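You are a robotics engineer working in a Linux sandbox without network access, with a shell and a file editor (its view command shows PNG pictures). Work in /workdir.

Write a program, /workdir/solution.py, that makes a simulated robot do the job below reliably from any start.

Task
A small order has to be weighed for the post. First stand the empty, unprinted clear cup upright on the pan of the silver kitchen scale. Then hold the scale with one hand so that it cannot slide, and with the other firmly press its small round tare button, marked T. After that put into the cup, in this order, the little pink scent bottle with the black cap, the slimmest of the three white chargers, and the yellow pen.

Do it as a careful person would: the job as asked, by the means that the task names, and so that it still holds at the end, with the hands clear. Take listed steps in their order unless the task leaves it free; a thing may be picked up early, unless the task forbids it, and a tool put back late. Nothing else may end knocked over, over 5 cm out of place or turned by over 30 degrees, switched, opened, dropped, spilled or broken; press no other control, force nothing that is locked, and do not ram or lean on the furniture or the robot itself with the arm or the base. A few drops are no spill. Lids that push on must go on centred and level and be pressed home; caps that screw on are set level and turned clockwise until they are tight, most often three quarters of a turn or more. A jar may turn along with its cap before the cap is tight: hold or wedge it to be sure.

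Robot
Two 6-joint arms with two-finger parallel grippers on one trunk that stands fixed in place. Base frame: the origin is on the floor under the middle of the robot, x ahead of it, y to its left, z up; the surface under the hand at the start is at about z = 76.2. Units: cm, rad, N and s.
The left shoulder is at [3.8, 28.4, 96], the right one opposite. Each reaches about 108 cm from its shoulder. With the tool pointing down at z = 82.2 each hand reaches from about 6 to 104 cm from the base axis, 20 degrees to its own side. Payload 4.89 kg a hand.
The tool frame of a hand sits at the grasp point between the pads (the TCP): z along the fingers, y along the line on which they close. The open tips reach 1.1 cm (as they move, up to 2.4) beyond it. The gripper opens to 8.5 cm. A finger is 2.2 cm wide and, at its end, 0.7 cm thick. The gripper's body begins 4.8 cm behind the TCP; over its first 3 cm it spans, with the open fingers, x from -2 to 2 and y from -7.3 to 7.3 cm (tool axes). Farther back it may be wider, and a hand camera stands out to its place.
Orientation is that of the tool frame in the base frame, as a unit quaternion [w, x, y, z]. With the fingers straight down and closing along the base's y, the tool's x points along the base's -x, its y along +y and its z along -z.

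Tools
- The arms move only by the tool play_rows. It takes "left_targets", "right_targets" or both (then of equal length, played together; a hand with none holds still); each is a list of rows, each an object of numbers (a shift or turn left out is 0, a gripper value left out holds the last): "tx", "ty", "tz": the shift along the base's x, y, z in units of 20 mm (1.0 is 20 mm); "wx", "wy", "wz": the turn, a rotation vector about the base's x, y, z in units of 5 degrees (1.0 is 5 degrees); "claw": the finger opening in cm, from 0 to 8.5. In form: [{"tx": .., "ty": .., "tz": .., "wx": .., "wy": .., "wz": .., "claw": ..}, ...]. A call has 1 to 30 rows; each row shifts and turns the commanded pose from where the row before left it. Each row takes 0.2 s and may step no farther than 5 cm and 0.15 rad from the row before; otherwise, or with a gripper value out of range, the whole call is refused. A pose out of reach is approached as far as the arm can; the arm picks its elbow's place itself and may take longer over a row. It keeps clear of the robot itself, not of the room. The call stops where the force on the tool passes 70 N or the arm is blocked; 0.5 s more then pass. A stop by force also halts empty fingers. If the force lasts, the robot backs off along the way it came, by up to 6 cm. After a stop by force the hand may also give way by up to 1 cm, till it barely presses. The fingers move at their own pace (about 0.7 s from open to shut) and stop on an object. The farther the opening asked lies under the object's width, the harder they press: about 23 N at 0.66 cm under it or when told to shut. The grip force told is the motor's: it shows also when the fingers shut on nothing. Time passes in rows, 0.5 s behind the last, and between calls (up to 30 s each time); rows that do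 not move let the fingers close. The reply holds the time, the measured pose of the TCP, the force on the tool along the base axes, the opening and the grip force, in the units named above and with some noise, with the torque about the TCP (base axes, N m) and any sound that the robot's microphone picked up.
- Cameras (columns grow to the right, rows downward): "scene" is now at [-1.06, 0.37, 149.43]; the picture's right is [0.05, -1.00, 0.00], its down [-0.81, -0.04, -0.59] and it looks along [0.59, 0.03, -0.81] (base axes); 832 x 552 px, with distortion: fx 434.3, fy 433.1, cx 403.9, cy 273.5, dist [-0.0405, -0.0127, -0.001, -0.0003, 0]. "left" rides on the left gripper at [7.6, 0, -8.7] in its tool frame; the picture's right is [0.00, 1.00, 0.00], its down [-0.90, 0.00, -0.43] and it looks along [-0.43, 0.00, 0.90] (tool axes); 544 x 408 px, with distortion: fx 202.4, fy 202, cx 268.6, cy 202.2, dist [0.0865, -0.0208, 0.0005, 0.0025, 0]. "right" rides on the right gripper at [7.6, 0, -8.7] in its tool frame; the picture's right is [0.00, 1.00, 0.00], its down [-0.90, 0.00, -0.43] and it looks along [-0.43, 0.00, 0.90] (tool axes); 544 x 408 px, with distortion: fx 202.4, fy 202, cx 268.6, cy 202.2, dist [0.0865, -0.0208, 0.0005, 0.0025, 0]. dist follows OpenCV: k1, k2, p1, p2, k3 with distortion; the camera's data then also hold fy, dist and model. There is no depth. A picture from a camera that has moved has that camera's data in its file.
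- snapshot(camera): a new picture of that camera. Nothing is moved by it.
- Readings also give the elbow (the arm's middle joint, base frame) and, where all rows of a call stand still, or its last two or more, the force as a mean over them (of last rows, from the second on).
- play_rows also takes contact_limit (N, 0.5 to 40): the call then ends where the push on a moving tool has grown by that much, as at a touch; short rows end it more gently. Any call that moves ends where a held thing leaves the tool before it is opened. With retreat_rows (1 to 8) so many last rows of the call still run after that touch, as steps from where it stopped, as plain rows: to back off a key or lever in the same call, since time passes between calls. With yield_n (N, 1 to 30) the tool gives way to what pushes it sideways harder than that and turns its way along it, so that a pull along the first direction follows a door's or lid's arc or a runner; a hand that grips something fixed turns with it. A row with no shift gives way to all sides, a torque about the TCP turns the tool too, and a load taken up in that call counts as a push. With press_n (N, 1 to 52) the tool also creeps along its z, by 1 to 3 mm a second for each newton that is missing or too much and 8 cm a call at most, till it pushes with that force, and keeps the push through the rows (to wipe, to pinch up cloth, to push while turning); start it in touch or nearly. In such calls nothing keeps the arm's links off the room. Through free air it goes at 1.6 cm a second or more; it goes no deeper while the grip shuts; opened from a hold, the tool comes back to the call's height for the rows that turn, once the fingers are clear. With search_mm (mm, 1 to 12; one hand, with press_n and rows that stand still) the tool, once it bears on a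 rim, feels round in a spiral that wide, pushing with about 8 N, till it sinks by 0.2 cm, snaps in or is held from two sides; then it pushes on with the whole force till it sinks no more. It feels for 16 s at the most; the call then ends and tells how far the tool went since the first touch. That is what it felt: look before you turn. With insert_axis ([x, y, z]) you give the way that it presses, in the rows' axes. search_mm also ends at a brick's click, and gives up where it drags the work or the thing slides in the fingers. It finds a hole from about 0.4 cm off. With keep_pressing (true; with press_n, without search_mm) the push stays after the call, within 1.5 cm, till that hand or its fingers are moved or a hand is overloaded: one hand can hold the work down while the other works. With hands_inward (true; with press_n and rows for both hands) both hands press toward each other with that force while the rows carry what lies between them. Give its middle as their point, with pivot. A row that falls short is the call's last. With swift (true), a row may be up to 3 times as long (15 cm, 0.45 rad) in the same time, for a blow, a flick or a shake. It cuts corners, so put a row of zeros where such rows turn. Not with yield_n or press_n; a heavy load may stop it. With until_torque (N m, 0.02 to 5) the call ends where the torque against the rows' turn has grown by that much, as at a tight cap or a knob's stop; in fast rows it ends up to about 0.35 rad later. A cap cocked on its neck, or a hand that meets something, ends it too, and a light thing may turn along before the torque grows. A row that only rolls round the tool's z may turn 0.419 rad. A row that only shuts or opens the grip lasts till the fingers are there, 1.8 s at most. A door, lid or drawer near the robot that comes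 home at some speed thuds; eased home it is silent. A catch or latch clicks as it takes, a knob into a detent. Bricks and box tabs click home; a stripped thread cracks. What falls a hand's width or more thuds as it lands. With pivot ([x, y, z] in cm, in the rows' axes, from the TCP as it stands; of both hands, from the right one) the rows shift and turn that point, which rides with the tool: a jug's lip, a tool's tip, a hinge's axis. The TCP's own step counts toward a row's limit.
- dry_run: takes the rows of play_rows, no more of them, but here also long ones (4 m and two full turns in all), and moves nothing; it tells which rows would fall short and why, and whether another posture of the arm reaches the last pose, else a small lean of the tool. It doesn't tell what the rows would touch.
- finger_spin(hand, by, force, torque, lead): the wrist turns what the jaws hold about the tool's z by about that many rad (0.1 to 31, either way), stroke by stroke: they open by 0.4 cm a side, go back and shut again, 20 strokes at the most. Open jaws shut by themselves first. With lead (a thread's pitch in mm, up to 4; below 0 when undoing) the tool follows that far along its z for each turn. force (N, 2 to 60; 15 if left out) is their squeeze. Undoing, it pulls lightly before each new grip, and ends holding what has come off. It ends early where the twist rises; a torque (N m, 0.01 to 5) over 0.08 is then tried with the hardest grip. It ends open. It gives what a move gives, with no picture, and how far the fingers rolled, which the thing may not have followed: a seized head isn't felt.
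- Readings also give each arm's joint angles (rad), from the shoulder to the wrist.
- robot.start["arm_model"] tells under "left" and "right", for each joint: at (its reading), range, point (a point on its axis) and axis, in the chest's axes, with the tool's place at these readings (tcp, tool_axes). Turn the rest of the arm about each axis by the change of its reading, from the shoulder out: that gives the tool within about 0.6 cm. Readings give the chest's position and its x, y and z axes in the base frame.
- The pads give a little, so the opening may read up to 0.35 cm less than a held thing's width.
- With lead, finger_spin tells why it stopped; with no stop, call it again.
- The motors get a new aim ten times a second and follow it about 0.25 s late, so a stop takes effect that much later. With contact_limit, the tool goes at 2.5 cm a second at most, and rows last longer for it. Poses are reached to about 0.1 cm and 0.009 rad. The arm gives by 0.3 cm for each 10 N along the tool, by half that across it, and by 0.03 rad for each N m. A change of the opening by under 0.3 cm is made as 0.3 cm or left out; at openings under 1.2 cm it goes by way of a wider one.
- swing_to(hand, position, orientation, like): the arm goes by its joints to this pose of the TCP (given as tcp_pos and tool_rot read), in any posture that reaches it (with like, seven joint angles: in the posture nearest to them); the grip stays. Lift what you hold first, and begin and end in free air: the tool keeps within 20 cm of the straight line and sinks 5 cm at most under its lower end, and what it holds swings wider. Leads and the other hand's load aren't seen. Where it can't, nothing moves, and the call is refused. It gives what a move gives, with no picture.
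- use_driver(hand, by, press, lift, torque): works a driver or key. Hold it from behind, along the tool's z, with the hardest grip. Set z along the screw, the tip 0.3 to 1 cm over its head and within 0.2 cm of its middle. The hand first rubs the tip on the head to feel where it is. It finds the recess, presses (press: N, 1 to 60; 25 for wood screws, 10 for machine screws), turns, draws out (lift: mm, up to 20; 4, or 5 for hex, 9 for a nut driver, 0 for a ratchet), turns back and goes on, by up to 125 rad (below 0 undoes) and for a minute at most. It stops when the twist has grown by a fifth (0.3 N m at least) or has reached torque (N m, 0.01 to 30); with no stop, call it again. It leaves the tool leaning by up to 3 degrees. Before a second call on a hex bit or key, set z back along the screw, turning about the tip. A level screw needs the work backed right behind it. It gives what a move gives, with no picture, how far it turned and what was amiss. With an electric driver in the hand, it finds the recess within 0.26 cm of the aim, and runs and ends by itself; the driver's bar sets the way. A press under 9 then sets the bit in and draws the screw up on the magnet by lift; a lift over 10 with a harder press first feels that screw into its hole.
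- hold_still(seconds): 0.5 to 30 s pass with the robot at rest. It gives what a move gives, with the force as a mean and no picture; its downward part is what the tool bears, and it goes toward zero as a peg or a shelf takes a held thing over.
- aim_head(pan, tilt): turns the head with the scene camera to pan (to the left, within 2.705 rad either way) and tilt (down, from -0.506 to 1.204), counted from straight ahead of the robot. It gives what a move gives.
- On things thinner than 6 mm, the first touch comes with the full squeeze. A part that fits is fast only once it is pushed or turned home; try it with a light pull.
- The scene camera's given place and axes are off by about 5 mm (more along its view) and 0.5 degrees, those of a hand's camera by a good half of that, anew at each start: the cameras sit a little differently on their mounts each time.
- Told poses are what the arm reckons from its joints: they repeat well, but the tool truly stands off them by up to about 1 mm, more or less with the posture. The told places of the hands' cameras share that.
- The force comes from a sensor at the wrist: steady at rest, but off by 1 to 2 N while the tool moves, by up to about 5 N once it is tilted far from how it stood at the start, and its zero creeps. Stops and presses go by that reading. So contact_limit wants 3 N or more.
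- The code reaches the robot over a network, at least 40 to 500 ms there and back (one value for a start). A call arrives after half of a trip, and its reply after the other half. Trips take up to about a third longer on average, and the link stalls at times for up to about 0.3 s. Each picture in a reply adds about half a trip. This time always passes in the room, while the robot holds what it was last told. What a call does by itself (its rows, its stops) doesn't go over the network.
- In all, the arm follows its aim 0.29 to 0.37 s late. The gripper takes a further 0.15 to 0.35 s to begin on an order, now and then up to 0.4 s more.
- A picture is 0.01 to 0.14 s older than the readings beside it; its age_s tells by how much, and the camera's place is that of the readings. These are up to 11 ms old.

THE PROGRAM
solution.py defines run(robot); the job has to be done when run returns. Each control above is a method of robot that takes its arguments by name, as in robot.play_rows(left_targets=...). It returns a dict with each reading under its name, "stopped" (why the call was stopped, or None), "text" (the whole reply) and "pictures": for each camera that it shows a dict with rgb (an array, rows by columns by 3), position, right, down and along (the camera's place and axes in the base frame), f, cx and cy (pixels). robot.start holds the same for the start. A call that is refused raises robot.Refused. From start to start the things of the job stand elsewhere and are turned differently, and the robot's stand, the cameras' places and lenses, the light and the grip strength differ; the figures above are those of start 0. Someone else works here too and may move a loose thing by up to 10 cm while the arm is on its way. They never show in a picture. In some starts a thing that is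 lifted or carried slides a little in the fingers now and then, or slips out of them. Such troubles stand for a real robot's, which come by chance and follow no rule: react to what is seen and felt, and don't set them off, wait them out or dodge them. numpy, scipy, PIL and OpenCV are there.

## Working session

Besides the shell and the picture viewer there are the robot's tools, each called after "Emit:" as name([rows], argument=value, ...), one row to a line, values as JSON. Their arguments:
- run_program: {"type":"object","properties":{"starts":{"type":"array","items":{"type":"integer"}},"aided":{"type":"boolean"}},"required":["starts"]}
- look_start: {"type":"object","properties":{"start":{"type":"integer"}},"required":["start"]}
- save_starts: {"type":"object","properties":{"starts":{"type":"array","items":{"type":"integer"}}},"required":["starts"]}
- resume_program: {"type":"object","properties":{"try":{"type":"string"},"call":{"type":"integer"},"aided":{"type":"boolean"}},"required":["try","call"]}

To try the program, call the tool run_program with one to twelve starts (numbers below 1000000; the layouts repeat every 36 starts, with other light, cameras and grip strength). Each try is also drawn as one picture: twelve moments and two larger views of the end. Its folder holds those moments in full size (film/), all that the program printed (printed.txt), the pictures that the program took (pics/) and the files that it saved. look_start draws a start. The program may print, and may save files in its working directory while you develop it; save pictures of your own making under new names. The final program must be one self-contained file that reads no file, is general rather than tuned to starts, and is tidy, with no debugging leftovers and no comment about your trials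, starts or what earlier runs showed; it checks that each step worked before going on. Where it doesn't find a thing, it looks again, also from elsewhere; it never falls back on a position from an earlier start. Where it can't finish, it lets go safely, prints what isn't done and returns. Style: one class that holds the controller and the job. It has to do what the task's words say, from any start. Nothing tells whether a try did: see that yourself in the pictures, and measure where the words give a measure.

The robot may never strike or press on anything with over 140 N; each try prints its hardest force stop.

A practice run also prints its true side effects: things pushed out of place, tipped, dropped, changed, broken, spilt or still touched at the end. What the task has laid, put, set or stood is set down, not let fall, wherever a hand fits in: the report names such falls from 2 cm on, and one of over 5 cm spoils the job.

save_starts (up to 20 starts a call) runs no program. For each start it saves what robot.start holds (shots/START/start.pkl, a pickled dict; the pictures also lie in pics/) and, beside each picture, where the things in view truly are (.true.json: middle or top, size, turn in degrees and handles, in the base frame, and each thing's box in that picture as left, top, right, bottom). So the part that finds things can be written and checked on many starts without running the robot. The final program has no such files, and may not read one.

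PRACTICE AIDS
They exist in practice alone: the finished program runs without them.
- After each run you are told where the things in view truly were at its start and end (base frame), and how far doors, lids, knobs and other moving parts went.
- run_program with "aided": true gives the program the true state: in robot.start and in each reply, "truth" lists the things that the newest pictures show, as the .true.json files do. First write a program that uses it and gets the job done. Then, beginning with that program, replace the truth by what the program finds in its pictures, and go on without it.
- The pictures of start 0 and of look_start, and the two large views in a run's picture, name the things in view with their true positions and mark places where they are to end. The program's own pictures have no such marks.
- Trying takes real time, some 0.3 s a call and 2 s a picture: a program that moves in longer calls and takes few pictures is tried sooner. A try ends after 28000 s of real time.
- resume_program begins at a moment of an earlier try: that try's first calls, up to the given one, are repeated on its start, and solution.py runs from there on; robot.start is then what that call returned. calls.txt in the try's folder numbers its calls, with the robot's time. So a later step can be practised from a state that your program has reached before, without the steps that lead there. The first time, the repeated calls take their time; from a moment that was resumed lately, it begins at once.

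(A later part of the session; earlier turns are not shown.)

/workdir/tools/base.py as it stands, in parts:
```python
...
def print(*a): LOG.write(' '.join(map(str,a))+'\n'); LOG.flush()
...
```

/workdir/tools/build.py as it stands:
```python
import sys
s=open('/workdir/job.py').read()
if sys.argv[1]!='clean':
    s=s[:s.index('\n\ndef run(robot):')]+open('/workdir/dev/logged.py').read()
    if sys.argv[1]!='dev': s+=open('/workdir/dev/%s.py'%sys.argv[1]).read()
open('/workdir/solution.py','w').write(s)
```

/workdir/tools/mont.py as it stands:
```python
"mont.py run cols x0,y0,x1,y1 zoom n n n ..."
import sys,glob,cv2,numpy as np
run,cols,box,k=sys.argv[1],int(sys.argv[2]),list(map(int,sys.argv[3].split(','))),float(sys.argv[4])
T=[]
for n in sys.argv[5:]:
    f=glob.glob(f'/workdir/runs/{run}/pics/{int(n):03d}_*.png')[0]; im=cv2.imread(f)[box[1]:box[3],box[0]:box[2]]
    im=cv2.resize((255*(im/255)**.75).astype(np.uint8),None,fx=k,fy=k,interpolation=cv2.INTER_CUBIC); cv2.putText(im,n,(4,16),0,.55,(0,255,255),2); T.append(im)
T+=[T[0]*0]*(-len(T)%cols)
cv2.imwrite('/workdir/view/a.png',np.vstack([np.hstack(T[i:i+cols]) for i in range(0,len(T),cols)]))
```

View /workdir/view/b.png

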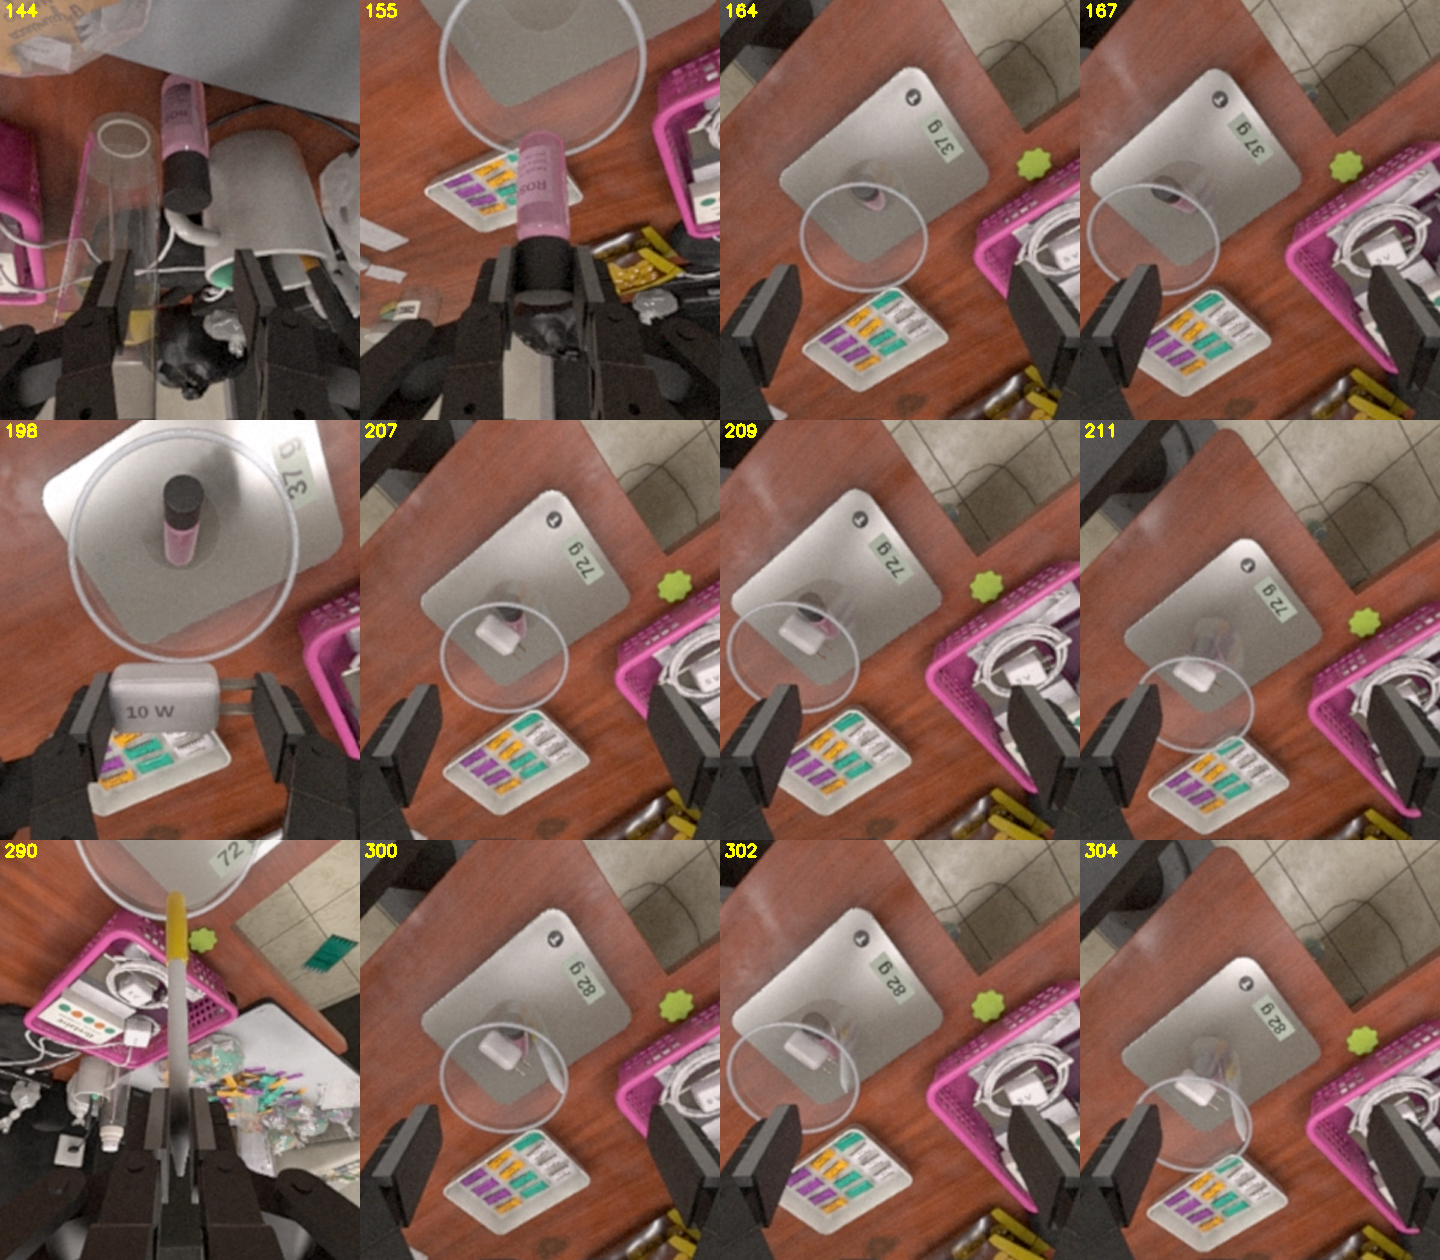

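View /workdir/view/a.png

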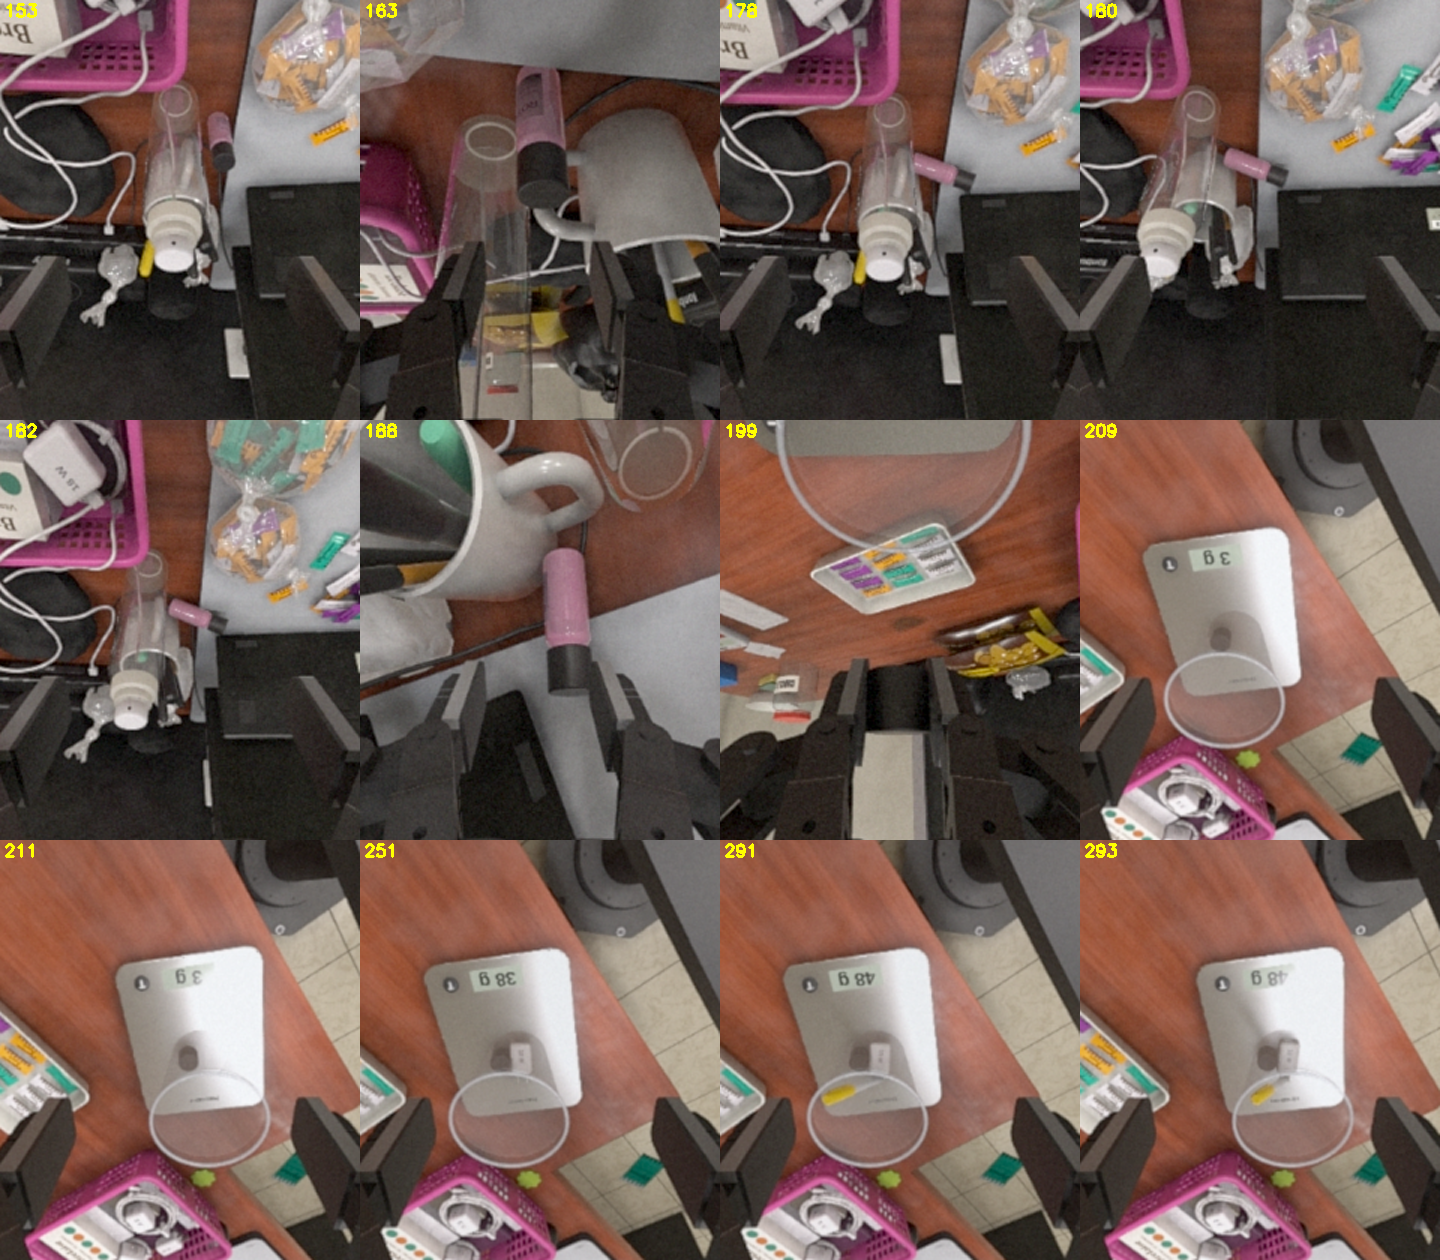

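```bash
cd /workdir
cat > solution.py <<'E'
def run(robot):
    s=robot.start
    print([ (t['name'],t.get('centre'),t.get('tilt')) for t in s.get('truth',[]) if 'scent' in t['name'] or 'slim' in t['name'] or 'cup' in t['name']], s['left_tcp_pos'], s['left_tool_rot'], s['left_opening'])
    o=robot.snapshot(camera='left')
    print([ (t['name'],t.get('centre'),t.get('tilt')) for t in o.get('truth',[]) if 'scent' in t['name'] or 'slim' in t['name'] or 'cup' in t['name']])
E
```

```text
(no output)
```

Emit:
resume_program(try="runs/027_start319", call=169, aided=true)

```text
start 319: the program ran to its end; ended at 386 s after 1 calls; force stops 0; side effects: none; picture: runs/028_start319/film.png
truly, at the start (base frame, cm): plain clear cup middle [31.0, -36.4, 82.9], turned 58.0 degrees; kitchen scale pan top [37.2, 5.2, 78.0], turned 178.0 degrees; kitchen scale middle [37.3, 7.0, 77.1], turned 178.0 degrees; kitchen scale tare button middle [32.1, 15.8, 78.1], slid to -0.0 (shut 0.0, open 0.2); pink scent bottle middle [83.4, 37.2, 79.2], turned -90.0 degrees; slim white charger middle [59.7, 29.1, 79.6], turned 180.0 degrees; yellow pen middle [92.5, 29.9, 84.4], turned -91.0 degrees; spray button middle [80.7, 32.0, 98.0], slid to -0.0 (shut 0.0, open 0.6); big white charger middle [66.5, 25.9, 81.2], turned -149.0 degrees; charger cable plug middle [70.1, 28.0, 81.2], turned -149.0 degrees; big mostly teal gum bag middle [65.0, 44.2, 82.5], turned -90.0 degrees; short coiled cable middle [67.7, 27.2, 79.2], turned -50.0 degrees; small white charger middle [59.3, 20.4, 80.5], turned 80.0 degrees; long coiled cable middle [58.5, 20.0, 80.0], turned -90.0 degrees; vitamin box middle [70.0, 17.2, 81.4], turned -93.0 degrees; purple power bank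 middle [64.8, 27.2, 77.6], turned -90.0 degrees
truly, at the end (base frame, cm): 
truly, parts that move: kitchen scale tare button slides from 0 (shut) to 2 (open) mm: -0 at the start, -0 to -0 on the way, -0 at the end; spray button slides from 0 (shut) to 6 (open) mm: -0 at the start, -0 to -0 on the way, -0 at the end
[] [35.95, 6.1, 99.69] [0.001, 0.259, 0.966, -0.002] 6.79
[]
```

Emit:
resume_program(try="runs/027_start319", call=165, aided=true)

```text
start 319: the program ran to its end; ended at 380 s after 1 calls; force stops 0; side effects: charger is still touched; picture: runs/029_start319/film.png
truly, at the start (base frame, cm): plain clear cup middle [31.0, -36.4, 82.9], turned 58.0 degrees; kitchen scale pan top [37.2, 5.2, 78.0], turned 178.0 degrees; kitchen scale middle [37.3, 7.0, 77.1], turned 178.0 degrees; kitchen scale tare button middle [32.1, 15.8, 78.1], slid to -0.0 (shut 0.0, open 0.2); pink scent bottle middle [83.4, 37.2, 79.2], turned -90.0 degrees; slim white charger middle [59.7, 29.1, 79.6], turned 180.0 degrees; yellow pen middle [92.5, 29.9, 84.4], turned -91.0 degrees; spray button middle [80.7, 32.0, 98.0], slid to -0.0 (shut 0.0, open 0.6); big white charger middle [66.5, 25.9, 81.2], turned -149.0 degrees; charger cable plug middle [70.1, 28.0, 81.2], turned -149.0 degrees; big mostly teal gum bag middle [65.0, 44.2, 82.5], turned -90.0 degrees; short coiled cable middle [67.7, 27.2, 79.2], turned -50.0 degrees; small white charger middle [59.3, 20.4, 80.5], turned 80.0 degrees; long coiled cable middle [58.5, 20.0, 80.0], turned -90.0 degrees; vitamin box middle [70.0, 17.2, 81.4], turned -93.0 degrees; purple power bank middle [64.8, 27.2, 77.6], turned -90.0 degrees
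truly, at the end (base frame, cm): 
truly, parts that move: kitchen scale tare button slides from 0 (shut) to 2 (open) mm: -0 at the start, -0 to -0 on the way, -0 at the end; spray button slides from 0 (shut) to 6 (open) mm: -0 at the start, -0 to -0 on the way, -0 at the end
[] [35.89, 6.2, 97.13] [0.001, 0.259, 0.966, -0.002] 6.0
[]
```

Emit:
resume_program(try="runs/027_start319", call=241, aided=true)

```text
start 319: the program ran to its end; ended at 584 s after 1 calls; force stops 0; side effects: pen is still touched; picture: runs/030_start319/film.png
truly, at the start (base frame, cm): plain clear cup middle [31.0, -36.4, 82.9], turned 58.0 degrees; kitchen scale pan top [37.2, 5.2, 78.0], turned 178.0 degrees; kitchen scale middle [37.3, 7.0, 77.1], turned 178.0 degrees; kitchen scale tare button middle [32.1, 15.8, 78.1], slid to -0.0 (shut 0.0, open 0.2); pink scent bottle middle [83.4, 37.2, 79.2], turned -90.0 degrees; slim white charger middle [59.7, 29.1, 79.6], turned 180.0 degrees; yellow pen middle [92.5, 29.9, 84.4], turned -91.0 degrees; spray button middle [80.7, 32.0, 98.0], slid to -0.0 (shut 0.0, open 0.6); big white charger middle [66.5, 25.9, 81.2], turned -149.0 degrees; charger cable plug middle [70.1, 28.0, 81.2], turned -149.0 degrees; big mostly teal gum bag middle [65.0, 44.2, 82.5], turned -90.0 degrees; short coiled cable middle [67.7, 27.2, 79.2], turned -50.0 degrees; small white charger middle [59.3, 20.4, 80.5], turned 80.0 degrees; long coiled cable middle [58.5, 20.0, 80.0], turned -90.0 degrees; vitamin box middle [70.0, 17.2, 81.4], turned -93.0 degrees; purple power bank middle [64.8, 27.2, 77.6], turned -90.0 degrees
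truly, at the end (base frame, cm): 
truly, parts that move: kitchen scale tare button slides from 0 (shut) to 2 (open) mm: -0 at the start, -0 to -0 on the way, -0 at the end; spray button slides from 0 (shut) to 6 (open) mm: -0 at the start, -0 to -0 on the way, -0 at the end
[] [48.09, 51.89, 111.89] [0.001, 0.002, 1.0, 0.001] 3.08
[]
```

Emit:
resume_program(try="runs/027_start319", call=257, aided=true)

```text
start 319: the program ran to its end; ended at 616 s after 1 calls; force stops 0; side effects: scent vial/cap came off; picture: runs/031_start319/film.png
truly, at the start (base frame, cm): plain clear cup middle [31.0, -36.4, 82.9], turned 58.0 degrees; kitchen scale pan top [37.2, 5.2, 78.0], turned 178.0 degrees; kitchen scale middle [37.3, 7.0, 77.1], turned 178.0 degrees; kitchen scale tare button middle [32.1, 15.8, 78.1], slid to -0.0 (shut 0.0, open 0.2); pink scent bottle middle [83.4, 37.2, 79.2], turned -90.0 degrees; slim white charger middle [59.7, 29.1, 79.6], turned 180.0 degrees; yellow pen middle [92.5, 29.9, 84.4], turned -91.0 degrees; spray button middle [80.7, 32.0, 98.0], slid to -0.0 (shut 0.0, open 0.6); big white charger middle [66.5, 25.9, 81.2], turned -149.0 degrees; charger cable plug middle [70.1, 28.0, 81.2], turned -149.0 degrees; big mostly teal gum bag middle [65.0, 44.2, 82.5], turned -90.0 degrees; short coiled cable middle [67.7, 27.2, 79.2], turned -50.0 degrees; small white charger middle [59.3, 20.4, 80.5], turned 80.0 degrees; long coiled cable middle [58.5, 20.0, 80.0], turned -90.0 degrees; vitamin box middle [70.0, 17.2, 81.4], turned -93.0 degrees; purple power bank middle [64.8, 27.2, 77.6], turned -90.0 degrees
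truly, at the end (base frame, cm): 
truly, parts that move: kitchen scale tare button slides from 0 (shut) to 2 (open) mm: -0 at the start, -0 to -0 on the way, -0 at the end; spray button slides from 0 (shut) to 6 (open) mm: -0 at the start, -0 to -0 on the way, -0 at the end
[] [34.65, 11.53, 104.99] [0.0, 0.341, 0.94, -0.001] 8.52
[]
```

```bash
cd /workdir && cat > solution.py <<'E'
def run(robot):
    s=robot.start
    print(' '.join(l for l in s['text'].split('\n') if any(w in l for w in ('tcp_pos','force','stop','open','rot','sound','joint'))), s['stopped'])
E
```

```text
(no output)
```

Emit:
resume_program(try="runs/027_start319", call=242, aided=true)

```text
start 319: the program ran to its end; ended at 589 s after 0 calls; force stops 0; side effects: scent vial/cap came off; pen is still touched; picture: runs/032_start319/film.png
truly, at the start (base frame, cm): plain clear cup middle [31.0, -36.4, 82.9], turned 58.0 degrees; kitchen scale pan top [37.2, 5.2, 78.0], turned 178.0 degrees; kitchen scale middle [37.3, 7.0, 77.1], turned 178.0 degrees; kitchen scale tare button middle [32.1, 15.8, 78.1], slid to -0.0 (shut 0.0, open 0.2); pink scent bottle middle [83.4, 37.2, 79.2], turned -90.0 degrees; slim white charger middle [59.7, 29.1, 79.6], turned 180.0 degrees; yellow pen middle [92.5, 29.9, 84.4], turned -91.0 degrees; spray button middle [80.7, 32.0, 98.0], slid to -0.0 (shut 0.0, open 0.6); big white charger middle [66.5, 25.9, 81.2], turned -149.0 degrees; charger cable plug middle [70.1, 28.0, 81.2], turned -149.0 degrees; big mostly teal gum bag middle [65.0, 44.2, 82.5], turned -90.0 degrees; short coiled cable middle [67.7, 27.2, 79.2], turned -50.0 degrees; small white charger middle [59.3, 20.4, 80.5], turned 80.0 degrees; long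 coiled cable middle [58.5, 20.0, 80.0], turned -90.0 degrees; vitamin box middle [70.0, 17.2, 81.4], turned -93.0 degrees; purple power bank middle [64.8, 27.2, 77.6], turned -90.0 degrees
truly, at the end (base frame, cm): 
truly, parts that move: kitchen scale tare button slides from 0 (shut) to 2 (open) mm: -0 at the start, -0 to -0 on the way, -0 at the end; spray button slides from 0 (shut) to 6 (open) mm: -0 at the start, -0 to -0 on the way, -0 at the end
left_tcp_pos: [48.1, 51.9, 111.89] left_tool_rot: [0.001, 0.002, 1.0, 0.001] left_wrist_force: [0.4, -0.3, -0.2] left_opening: 3.08 left_grip_force: 0.0 left_joint angles: [-0.546, -0.192, 0.0, 1.805, 1.614, 1.573, -0.548] right_tcp_pos: [36.11, 4.07, 100.61] right_tool_rot: [0.241, -0.37, 0.892, 0.101] right_wrist_force: [1.0, 0.7, -0.9] right_opening: 0.92 right_grip_force: 26.8 right_joint angles: [0.733, -0.002, 0.0, 2.169, 2.695, 1.541, -0.045] right joints allow a turn about the tool's z of: [2.967, -2.967] stopped in row 16 (right hand): the force on the tool changed by as much as was asked; the commanded pose now lies on the row's line, as far along as the tool got stopped in row 16 (right hand): the force on the tool changed by as much as was asked; the commanded pose now lies on the row's line, as far along as the tool got
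```

Emit:
resume_program(try="runs/027_start319", call=199, aided=true)

```text
start 319: the program ran to its end; ended at 488 s after 0 calls; force stops 0; side effects: pen is still touched; picture: runs/033_start319/film.png
truly, at the start (base frame, cm): plain clear cup middle [31.0, -36.4, 82.9], turned 58.0 degrees; kitchen scale pan top [37.2, 5.2, 78.0], turned 178.0 degrees; kitchen scale middle [37.3, 7.0, 77.1], turned 178.0 degrees; kitchen scale tare button middle [32.1, 15.8, 78.1], slid to -0.0 (shut 0.0, open 0.2); pink scent bottle middle [83.4, 37.2, 79.2], turned -90.0 degrees; slim white charger middle [59.7, 29.1, 79.6], turned 180.0 degrees; yellow pen middle [92.5, 29.9, 84.4], turned -91.0 degrees; spray button middle [80.7, 32.0, 98.0], slid to -0.0 (shut 0.0, open 0.6); big white charger middle [66.5, 25.9, 81.2], turned -149.0 degrees; charger cable plug middle [70.1, 28.0, 81.2], turned -149.0 degrees; big mostly teal gum bag middle [65.0, 44.2, 82.5], turned -90.0 degrees; short coiled cable middle [67.7, 27.2, 79.2], turned -50.0 degrees; small white charger middle [59.3, 20.4, 80.5], turned 80.0 degrees; long coiled cable middle [58.5, 20.0, 80.0], turned -90.0 degrees; vitamin box middle [70.0, 17.2, 81.4], turned -93.0 degrees; purple power bank middle [64.8, 27.2, 77.6], turned -90.0 degrees
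truly, at the end (base frame, cm): 
truly, parts that move: kitchen scale tare button slides from 0 (shut) to 2 (open) mm: -0 at the start, -0 to -0 on the way, -0 at the end; spray button slides from 0 (shut) to 6 (open) mm: -0 at the start, -0 to -0 on the way, -0 at the end
left_tcp_pos: [61.98, -0.99, 110.5] left_tool_rot: [0.089, 0.418, 0.902, 0.07] left_wrist_force: [0.3, 0.4, 0.6] left_opening: 1.08 left_grip_force: 26.7 left_joint angles: [0.517, 0.41, 0.0, 1.225, 1.803, 1.724, -0.365] right_tcp_pos: [48.05, -51.98, 111.92] right_tool_rot: [0.0, -0.004, 1.0, 0.002] right_wrist_force: [-0.2, 0.3, 0.4] right_opening: 0.0 right_grip_force: 20.9 right_joint angles: [-0.55, -0.19, 0.0, 1.803, 1.609, 1.567, -0.557] left joints allow a turn about the tool's z of: [2.618, -3.316] None
```

Emit:
resume_program(try="runs/027_start575", call=163, aided=true)

```text
start 575: the program ran to its end; ended at 310 s after 0 calls; force stops 0; side effects: scent vial/cap is still touched; picture: runs/034_start575/film.png
truly, at the start (base frame, cm): plain clear cup middle [43.6, -30.2, 82.9], turned -71.0 degrees; kitchen scale pan top [39.9, 6.6, 78.0], turned -28.0 degrees; kitchen scale middle [39.0, 5.0, 77.1], turned -28.0 degrees; kitchen scale tare button middle [39.7, -5.2, 78.1], slid to -0.0 (shut 0.0, open 0.2); pink scent bottle middle [88.4, 42.2, 79.2], turned -90.0 degrees; slim white charger middle [64.7, 34.1, 79.6], turned 180.0 degrees; yellow pen middle [97.5, 34.9, 84.4], turned -91.0 degrees; spray button middle [85.7, 37.0, 98.0], slid to -0.0 (shut 0.0, open 0.6); big white charger middle [71.5, 30.9, 81.2], turned -149.0 degrees; charger cable plug middle [75.1, 33.0, 81.2], turned -149.0 degrees; small white charger middle [64.3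, 25.4, 80.5], turned 80.0 degrees; long coiled cable middle [63.5, 25.0, 80.0], turned -90.0 degrees; short coiled cable middle [72.7, 32.2, 79.2], turned -50.0 degrees; vitamin box middle [75.0, 22.2, 81.4], turned -93.0 degrees; magenta basket middle [67.7, 26.4, 79.9], turned -90.0 degrees; narrow coiled cable middle [58.7, 27.5, 78.4], turned 90.0 degrees
truly, at the end (base frame, cm): plain clear cup middle [39.6, 6.7, 84.7], turned -73.0 degrees; kitchen scale middle [39.0, 5.0, 77.1], turned -28.0 degrees; kitchen scale tare button middle [39.7, -5.2, 78.1], slid to -0.0 (shut 0.0, open 0.2); pink scent bottle middle [92.5, 42.8, 78.8], turned 137.0 degrees; slim white charger middle [64.7, 34.1, 79.6], turned 180.0 degrees; yellow pen middle [97.5, 34.9, 84.4], turned -91.0 degrees; black scent cap middle [93.2, 46.6, 80.4], turned 137.0 degrees; orange pen middle [96.5, 39.9, 84.0], turned -90.0 degrees; black marker middle [94.1, 39.1, 84.7], turned -91.0 degrees; gum packet middle [88.6, 55.6, 78.3], turned -53.0 degrees; white mug middle [94.1, 37.6, 81.0], turned 169.0 degrees; teal highlighter middle [93.8, 36.6, 81.7], turned -90.0 degrees; black pen middle [98.3, 38.5, 84.2], turned -89.0 degrees; black video cable middle [97.5, 37.6, 78.2]; tall clear spray bottle middle [85.7, 37.0, 86.7], turned -90.0 degrees; mixed gum bag middle [80.3, 50.0, 80.8], turned -90.0 degrees
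truly, parts that move: kitchen scale tare button slides from 0 (shut) to 2 (open) mm: -0 at the start, -0 to -0 on the way, -0 at the end; spray button slides from 0 (shut) to 6 (open) mm: -0 at the start, -0 to -0 on the way, -0 at the end
left_tcp_pos: [92.89, 47.34, 81.66] left_tool_rot: [-0.038, -0.523, 0.809, -0.267] left_wrist_force: [-1.1, -1.1, -0.3] left_mean force: [-1.06, -1.17, -0.18] left_opening: 2.52 left_grip_force: 23.4 left_joint angles: [-0.363, 1.03, 0.0, 0.958, 2.032, 1.026, 0.796] right_tcp_pos: [48.0, -52.01, 111.99] right_tool_rot: [-0.001, 0.001, 1.0, -0.002] right_wrist_force: [0.2, -0.1, -0.1] right_mean force: [0.19, -0.01, -0.21] right_opening: 8.53 right_grip_force: 0.0 right_joint angles: [-0.546, -0.192, 0.0, 1.801, 1.611, 1.574, -0.546] left joints allow a turn about the tool's z of: [3.84, -2.269] None
```

Emit:
resume_program(try="runs/027_start575", call=164, aided=true)

```text
start 575: the program ran to its end; ended at 312 s after 0 calls; force stops 0; side effects: scent vial/cap was pushed out of place; scent vial/cap came off; scent vial/cap is still touched; picture: runs/035_start575/film.png
truly, at the start (base frame, cm): plain clear cup middle [43.6, -30.2, 82.9], turned -71.0 degrees; kitchen scale pan top [39.9, 6.6, 78.0], turned -28.0 degrees; kitchen scale middle [39.0, 5.0, 77.1], turned -28.0 degrees; kitchen scale tare button middle [39.7, -5.2, 78.1], slid to -0.0 (shut 0.0, open 0.2); pink scent bottle middle [88.4, 42.2, 79.2], turned -90.0 degrees; slim white charger middle [64.7, 34.1, 79.6], turned 180.0 degrees; yellow pen middle [97.5, 34.9, 84.4], turned -91.0 degrees; spray button middle [85.7, 37.0, 98.0], slid to -0.0 (shut 0.0, open 0.6); big white charger middle [71.5, 30.9, 81.2], turned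 -149.0 degrees; charger cable plug middle [75.1, 33.0, 81.2], turned -149.0 degrees; small white charger middle [64.3, 25.4, 80.5], turned 80.0 degrees; long coiled cable middle [63.5, 25.0, 80.0], turned -90.0 degrees; short coiled cable middle [72.7, 32.2, 79.2], turned -50.0 degrees; vitamin box middle [75.0, 22.2, 81.4], turned -93.0 degrees; magenta basket middle [67.7, 26.4, 79.9], turned -90.0 degrees; narrow coiled cable middle [58.7, 27.5, 78.4], turned 90.0 degrees
truly, at the end (base frame, cm): plain clear cup middle [39.6, 6.7, 84.7], turned -73.0 degrees; kitchen scale middle [39.0, 5.0, 77.1], turned -28.0 degrees; kitchen scale tare button middle [39.7, -5.2, 78.1], slid to -0.0 (shut 0.0, open 0.2); pink scent bottle middle [92.2, 42.1, 77.9], turned -30.0 degrees; slim white charger middle [64.7, 34.1, 79.6], turned 180.0 degrees; yellow pen middle [97.5, 34.9, 84.4], turned -91.0 degrees; black scent cap middle [93.1, 46.6, 84.3], turned 137.0 degrees; black marker middle [94.1, 39.1, 84.7], turned -91.0 degrees; orange pen middle [96.5, 39.9, 84.0], turned -90.0 degrees; black pen middle [98.3, 38.5, 84.2], turned -89.0 degrees; teal highlighter middle [93.8, 36.6, 81.7], turned -90.0 degrees; white mug middle [94.1, 37.6, 81.0], turned 169.0 degrees; gum packet middle [88.6, 55.6, 78.3], turned -53.0 degrees; black video cable middle [97.5, 37.6, 78.2]; tall clear spray bottle middle [85.7, 37.0, 86.7], turned -90.0 degrees; mixed gum bag middle [80.3, 50.0, 80.8], turned -90.0 degrees
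truly, parts that move: kitchen scale tare button slides from 0 (shut) to 2 (open) mm: -0 at the start, -0 to -0 on the way, -0 at the end; spray button slides from 0 (shut) to 6 (open) mm: -0 at the start, -0 to -0 on the way, -0 at the end
left_tcp_pos: [92.86, 47.36, 85.63] left_tool_rot: [-0.038, -0.523, 0.809, -0.267] left_wrist_force: [-1.1, -1.6, -0.8] left_opening: 2.52 left_grip_force: 22.5 left_joint angles: [-0.365, 0.986, 0.0, 0.937, 1.963, 1.026, 0.796] right_tcp_pos: [48.03, -51.99, 111.99] right_tool_rot: [-0.001, 0.001, 1.0, -0.002] right_wrist_force: [0.3, -0.1, -0.1] right_opening: 8.53 right_grip_force: 0.0 right_joint angles: [-0.546, -0.192, 0.0, 1.801, 1.611, 1.574, -0.545] left joints allow a turn about the tool's z of: [3.84, -2.269] None
```

```bash
cd /workdir && python tools/build.py dev
```

```text
(no output)
```

Emit:
run_program(starts=[319,388,466], aided=true)

```text
start 319: the program ran to its end; ended at 543 s after 254 calls; force stops 0; side effects: none; picture: runs/036_start319/film.png
truly, at the start (base frame, cm): plain clear cup middle [31.0, -36.4, 82.9], turned 58.0 degrees; kitchen scale pan top [37.2, 5.2, 78.0], turned 178.0 degrees; kitchen scale middle [37.3, 7.0, 77.1], turned 178.0 degrees; kitchen scale tare button middle [32.1, 15.8, 78.1], slid to -0.0 (shut 0.0, open 0.2); pink scent bottle middle [83.4, 37.2, 79.2], turned -90.0 degrees; slim white charger middle [59.7, 29.1, 79.6], turned 180.0 degrees; yellow pen middle [92.5, 29.9, 84.4], turned -91.0 degrees; spray button middle [80.7, 32.0, 98.0], slid to -0.0 (shut 0.0, open 0.6); big white charger middle [66.5, 25.9, 81.2], turned -149.0 degrees; charger cable plug middle [70.1, 28.0, 81.2], turned -149.0 degrees; big mostly teal gum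 bag middle [65.0, 44.2, 82.5], turned -90.0 degrees; short coiled cable middle [67.7, 27.2, 79.2], turned -50.0 degrees; small white charger middle [59.3, 20.4, 80.5], turned 80.0 degrees; long coiled cable middle [58.5, 20.0, 80.0], turned -90.0 degrees; vitamin box middle [70.0, 17.2, 81.4], turned -93.0 degrees; purple power bank middle [64.8, 27.2, 77.6], turned -90.0 degrees
truly, at the end (base frame, cm): plain clear cup middle [37.1, 5.5, 84.7], turned 59.0 degrees; kitchen scale pan top [37.2, 5.2, 78.0], turned 178.0 degrees; kitchen scale middle [37.3, 7.0, 77.1], turned 178.0 degrees; kitchen scale tare button middle [32.1, 15.8, 78.1], slid to -0.0 (shut 0.0, open 0.2); pink scent bottle middle [38.9, 4.3, 81.4], turned -49.0 degrees; slim white charger middle [36.9, 5.9, 79.4], turned 57.0 degrees; yellow pen middle [38.9, 8.7, 87.9], turned 97.0 degrees; big mostly teal gum bag middle [65.0, 44.2, 82.5], turned -90.0 degrees; gum packet middle [66.1, 62.5, 82.3], turned -62.0 degrees; calculator middle [57.0, -58.0, 77.2], turned -98.0 degrees; flat empty bag middle [56.1, -44.0, 76.4]; gum packet middle [69.2, 61.0, 82.5], turned -72.0 degrees; gum packet middle [63.3, 59.0, 78.3], turned 150.0 degrees; gum packet middle [62.8, 64.2, 79.5], turned -74.0 degrees; gum packet middle [68.0, 61.9, 81.2], turned 140.0 degrees; gum packet middle [65.7, 64.2, 80.3], turned 118.0 degrees
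truly, parts that move: kitchen scale tare button slides from 0 (shut) to 2 (open) mm: -0 at the start, -0 to -0 on the way, -0 at the end; spray button slides from 0 (shut) to 6 (open) mm: -0 at the start, -0 to -0 on the way, -0 at the end
Could not yet put the yellow pen into the cup: the left hand did not get where it was sent.
The order is weighed.

start 388: the program ran to its end; ended at 842 s after 340 calls; force stops 0; side effects: none; picture: runs/036_start388/film.png
truly, at the start (base frame, cm): plain clear cup middle [28.8, -36.0, 82.9], turned 125.0 degrees; kitchen scale pan top [31.0, 0.4, 78.0], turned -155.0 degrees; kitchen scale middle [30.2, 2.0, 77.1], turned -155.0 degrees; kitchen scale tare button middle [21.6, 7.4, 78.1], slid to -0.0 (shut 0.0, open 0.2); pink scent bottle middle [83.4, 37.2, 79.2], turned -90.0 degrees; slim white charger middle [59.7, 29.1, 79.6], turned 180.0 degrees; yellow pen middle [92.5, 29.9, 84.4], turned -91.0 degrees; spray button middle [80.7, 32.0, 98.0], slid to -0.0 (shut 0.0, open 0.6); small white charger middle [59.3, 20.4, 80.5], turned 80.0 degrees; big white charger middle [66.5, 25.8, 81.2], turned -149.0 degrees; long coiled cable middle [58.5, 20.0, 80.0], turned -90.0 degrees; charger cable plug middle [70.1, 28.0, 81.2], turned -149.0 degrees; narrow coiled cable middle [53.7, 22.5, 78.4], turned 90.0 degrees; magenta basket middle [62.7, 21.4, 79.9], turned -90.0 degrees; vitamin box middle [70.0, 17.2, 81.4], turned -93.0 degrees; short coiled cable middle [67.7, 27.2, 79.2], turned -50.0 degrees
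truly, at the end (base frame, cm): plain clear cup middle [30.8, 0.4, 84.7], turned 125.0 degrees; kitchen scale middle [30.2, 2.0, 77.1], turned -155.0 degrees; kitchen scale tare button middle [21.6, 7.4, 78.1], slid to -0.0 (shut 0.0, open 0.2); pink scent bottle middle [32.8, -0.5, 81.4], turned -44.0 degrees; slim white charger middle [30.6, 0.8, 79.4], turned 57.0 degrees; yellow pen middle [32.9, 3.3, 87.9], turned 84.0 degrees; big mostly teal gum bag middle [65.1, 44.1, 82.5], turned -90.0 degrees; gum packet middle [66.2, 62.5, 82.3], turned -62.0 degrees; calculator middle [57.0, -58.0, 77.2], turned -98.0 degrees; flat empty bag middle [56.1, -44.0, 76.4]; gum packet middle [69.2, 61.0, 82.5], turned -72.0 degrees; gum packet middle [63.3, 59.0, 78.3], turned 150.0 degrees; gum packet middle [62.9, 64.2, 79.5], turned -74.0 degrees; gum packet middle [68.1, 61.9, 81.2], turned 140.0 degrees; gum packet middle [65.7, 64.2, 80.3], turned 118.0 degrees; gum packet middle [61.1, 65.5, 78.3], turned -159.0 degrees
truly, parts that move: kitchen scale tare button slides from 0 (shut) to 2 (open) mm: -0 at the start, -0 to -0 on the way, -0 at the end; spray button slides from 0 (shut) to 6 (open) mm: -0 at the start, -0 to -0 on the way, -0 at the end
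Could not yet put the yellow pen into the cup: the left hand did not get where it was sent.
The order is weighed.

start 466: the program ran to its end; ended at 798 s after 358 calls; force stops 0; side effects: none; picture: runs/036_start466/film.png
truly, at the start (base frame, cm): plain clear cup middle [35.4, -41.4, 82.9], turned 140.0 degrees; kitchen scale pan top [32.8, 2.8, 78.0], turned -1.0 degrees; kitchen scale middle [32.8, 1.0, 77.1], turned -1.0 degrees; kitchen scale tare button middle [38.1, -7.7, 78.1], slid to -0.0 (shut 0.0, open 0.2); pink scent bottle middle [83.4, 37.2, 79.2], turned -90.0 degrees; slim white charger middle [59.7, 29.1, 79.6], turned 180.0 degrees; yellow pen middle [92.5, 29.9, 84.4], turned -91.0 degrees; spray button middle [80.7, 32.0, 98.0], slid to -0.0 (shut 0.0, open 0.6); small white charger middle [59.3, 20.4, 80.5], turned 80.0 degrees; long coiled cable middle [58.5, 20.0, 80.0], turned -90.0 degrees; narrow coiled cable middle [53.7, 22.5, 78.4], turned 90.0 degrees; big white charger middle [66.5, 25.8, 81.2], turned -149.0 degrees; flat white case middle [54.4, 22.8, 77.3], turned -90.0 degrees; magenta basket middle [62.7, 21.4, 79.9], turned -90.0 degrees; vitamin box middle [70.0, 17.2, 81.4], turned -93.0 degrees; silver tin middle [60.4, 17.8, 77.9], turned -90.0 degrees
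truly, at the end (base frame, cm): plain clear cup middle [32.6, 2.9, 84.7], turned 138.0 degrees; kitchen scale pan top [32.8, 2.8, 78.0], turned -1.0 degrees; kitchen scale middle [32.8, 1.0, 77.1], turned -1.0 degrees; kitchen scale tare button middle [38.1, -7.7, 78.1], slid to -0.0 (shut 0.0, open 0.2); pink scent bottle middle [34.5, 2.1, 81.4], turned -46.0 degrees; slim white charger middle [32.2, 3.4, 79.4], turned 53.0 degrees; yellow pen middle [35.3, 3.7, 85.6], turned -152.0 degrees; big mostly teal gum bag middle [65.1, 44.1, 82.5], turned -90.0 degrees; gum packet middle [66.2, 62.5, 82.3], turned -62.0 degrees; calculator middle [57.0, -58.0, 77.2], turned -98.0 degrees; flat empty bag middle [56.1, -44.0, 76.4]; gum packet middle [69.2, 61.0, 82.5], turned -72.0 degrees; gum packet middle [63.3, 59.0, 78.3], turned 150.0 degrees; gum packet middle [62.9, 64.2, 79.5], turned -74.0 degrees; gum packet middle [68.1, 61.9, 81.2], turned 140.0 degrees; gum packet middle [65.7, 64.2, 80.3], turned 118.0 degrees
truly, parts that move: kitchen scale tare button slides from 0 (shut) to 2 (open) mm: -0 at the start, -0 to -0 on the way, -0 at the end; spray button slides from 0 (shut) to 6 (open) mm: -0 at the start, -0 to -0 on the way, -0 at the end
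The order is weighed.
```

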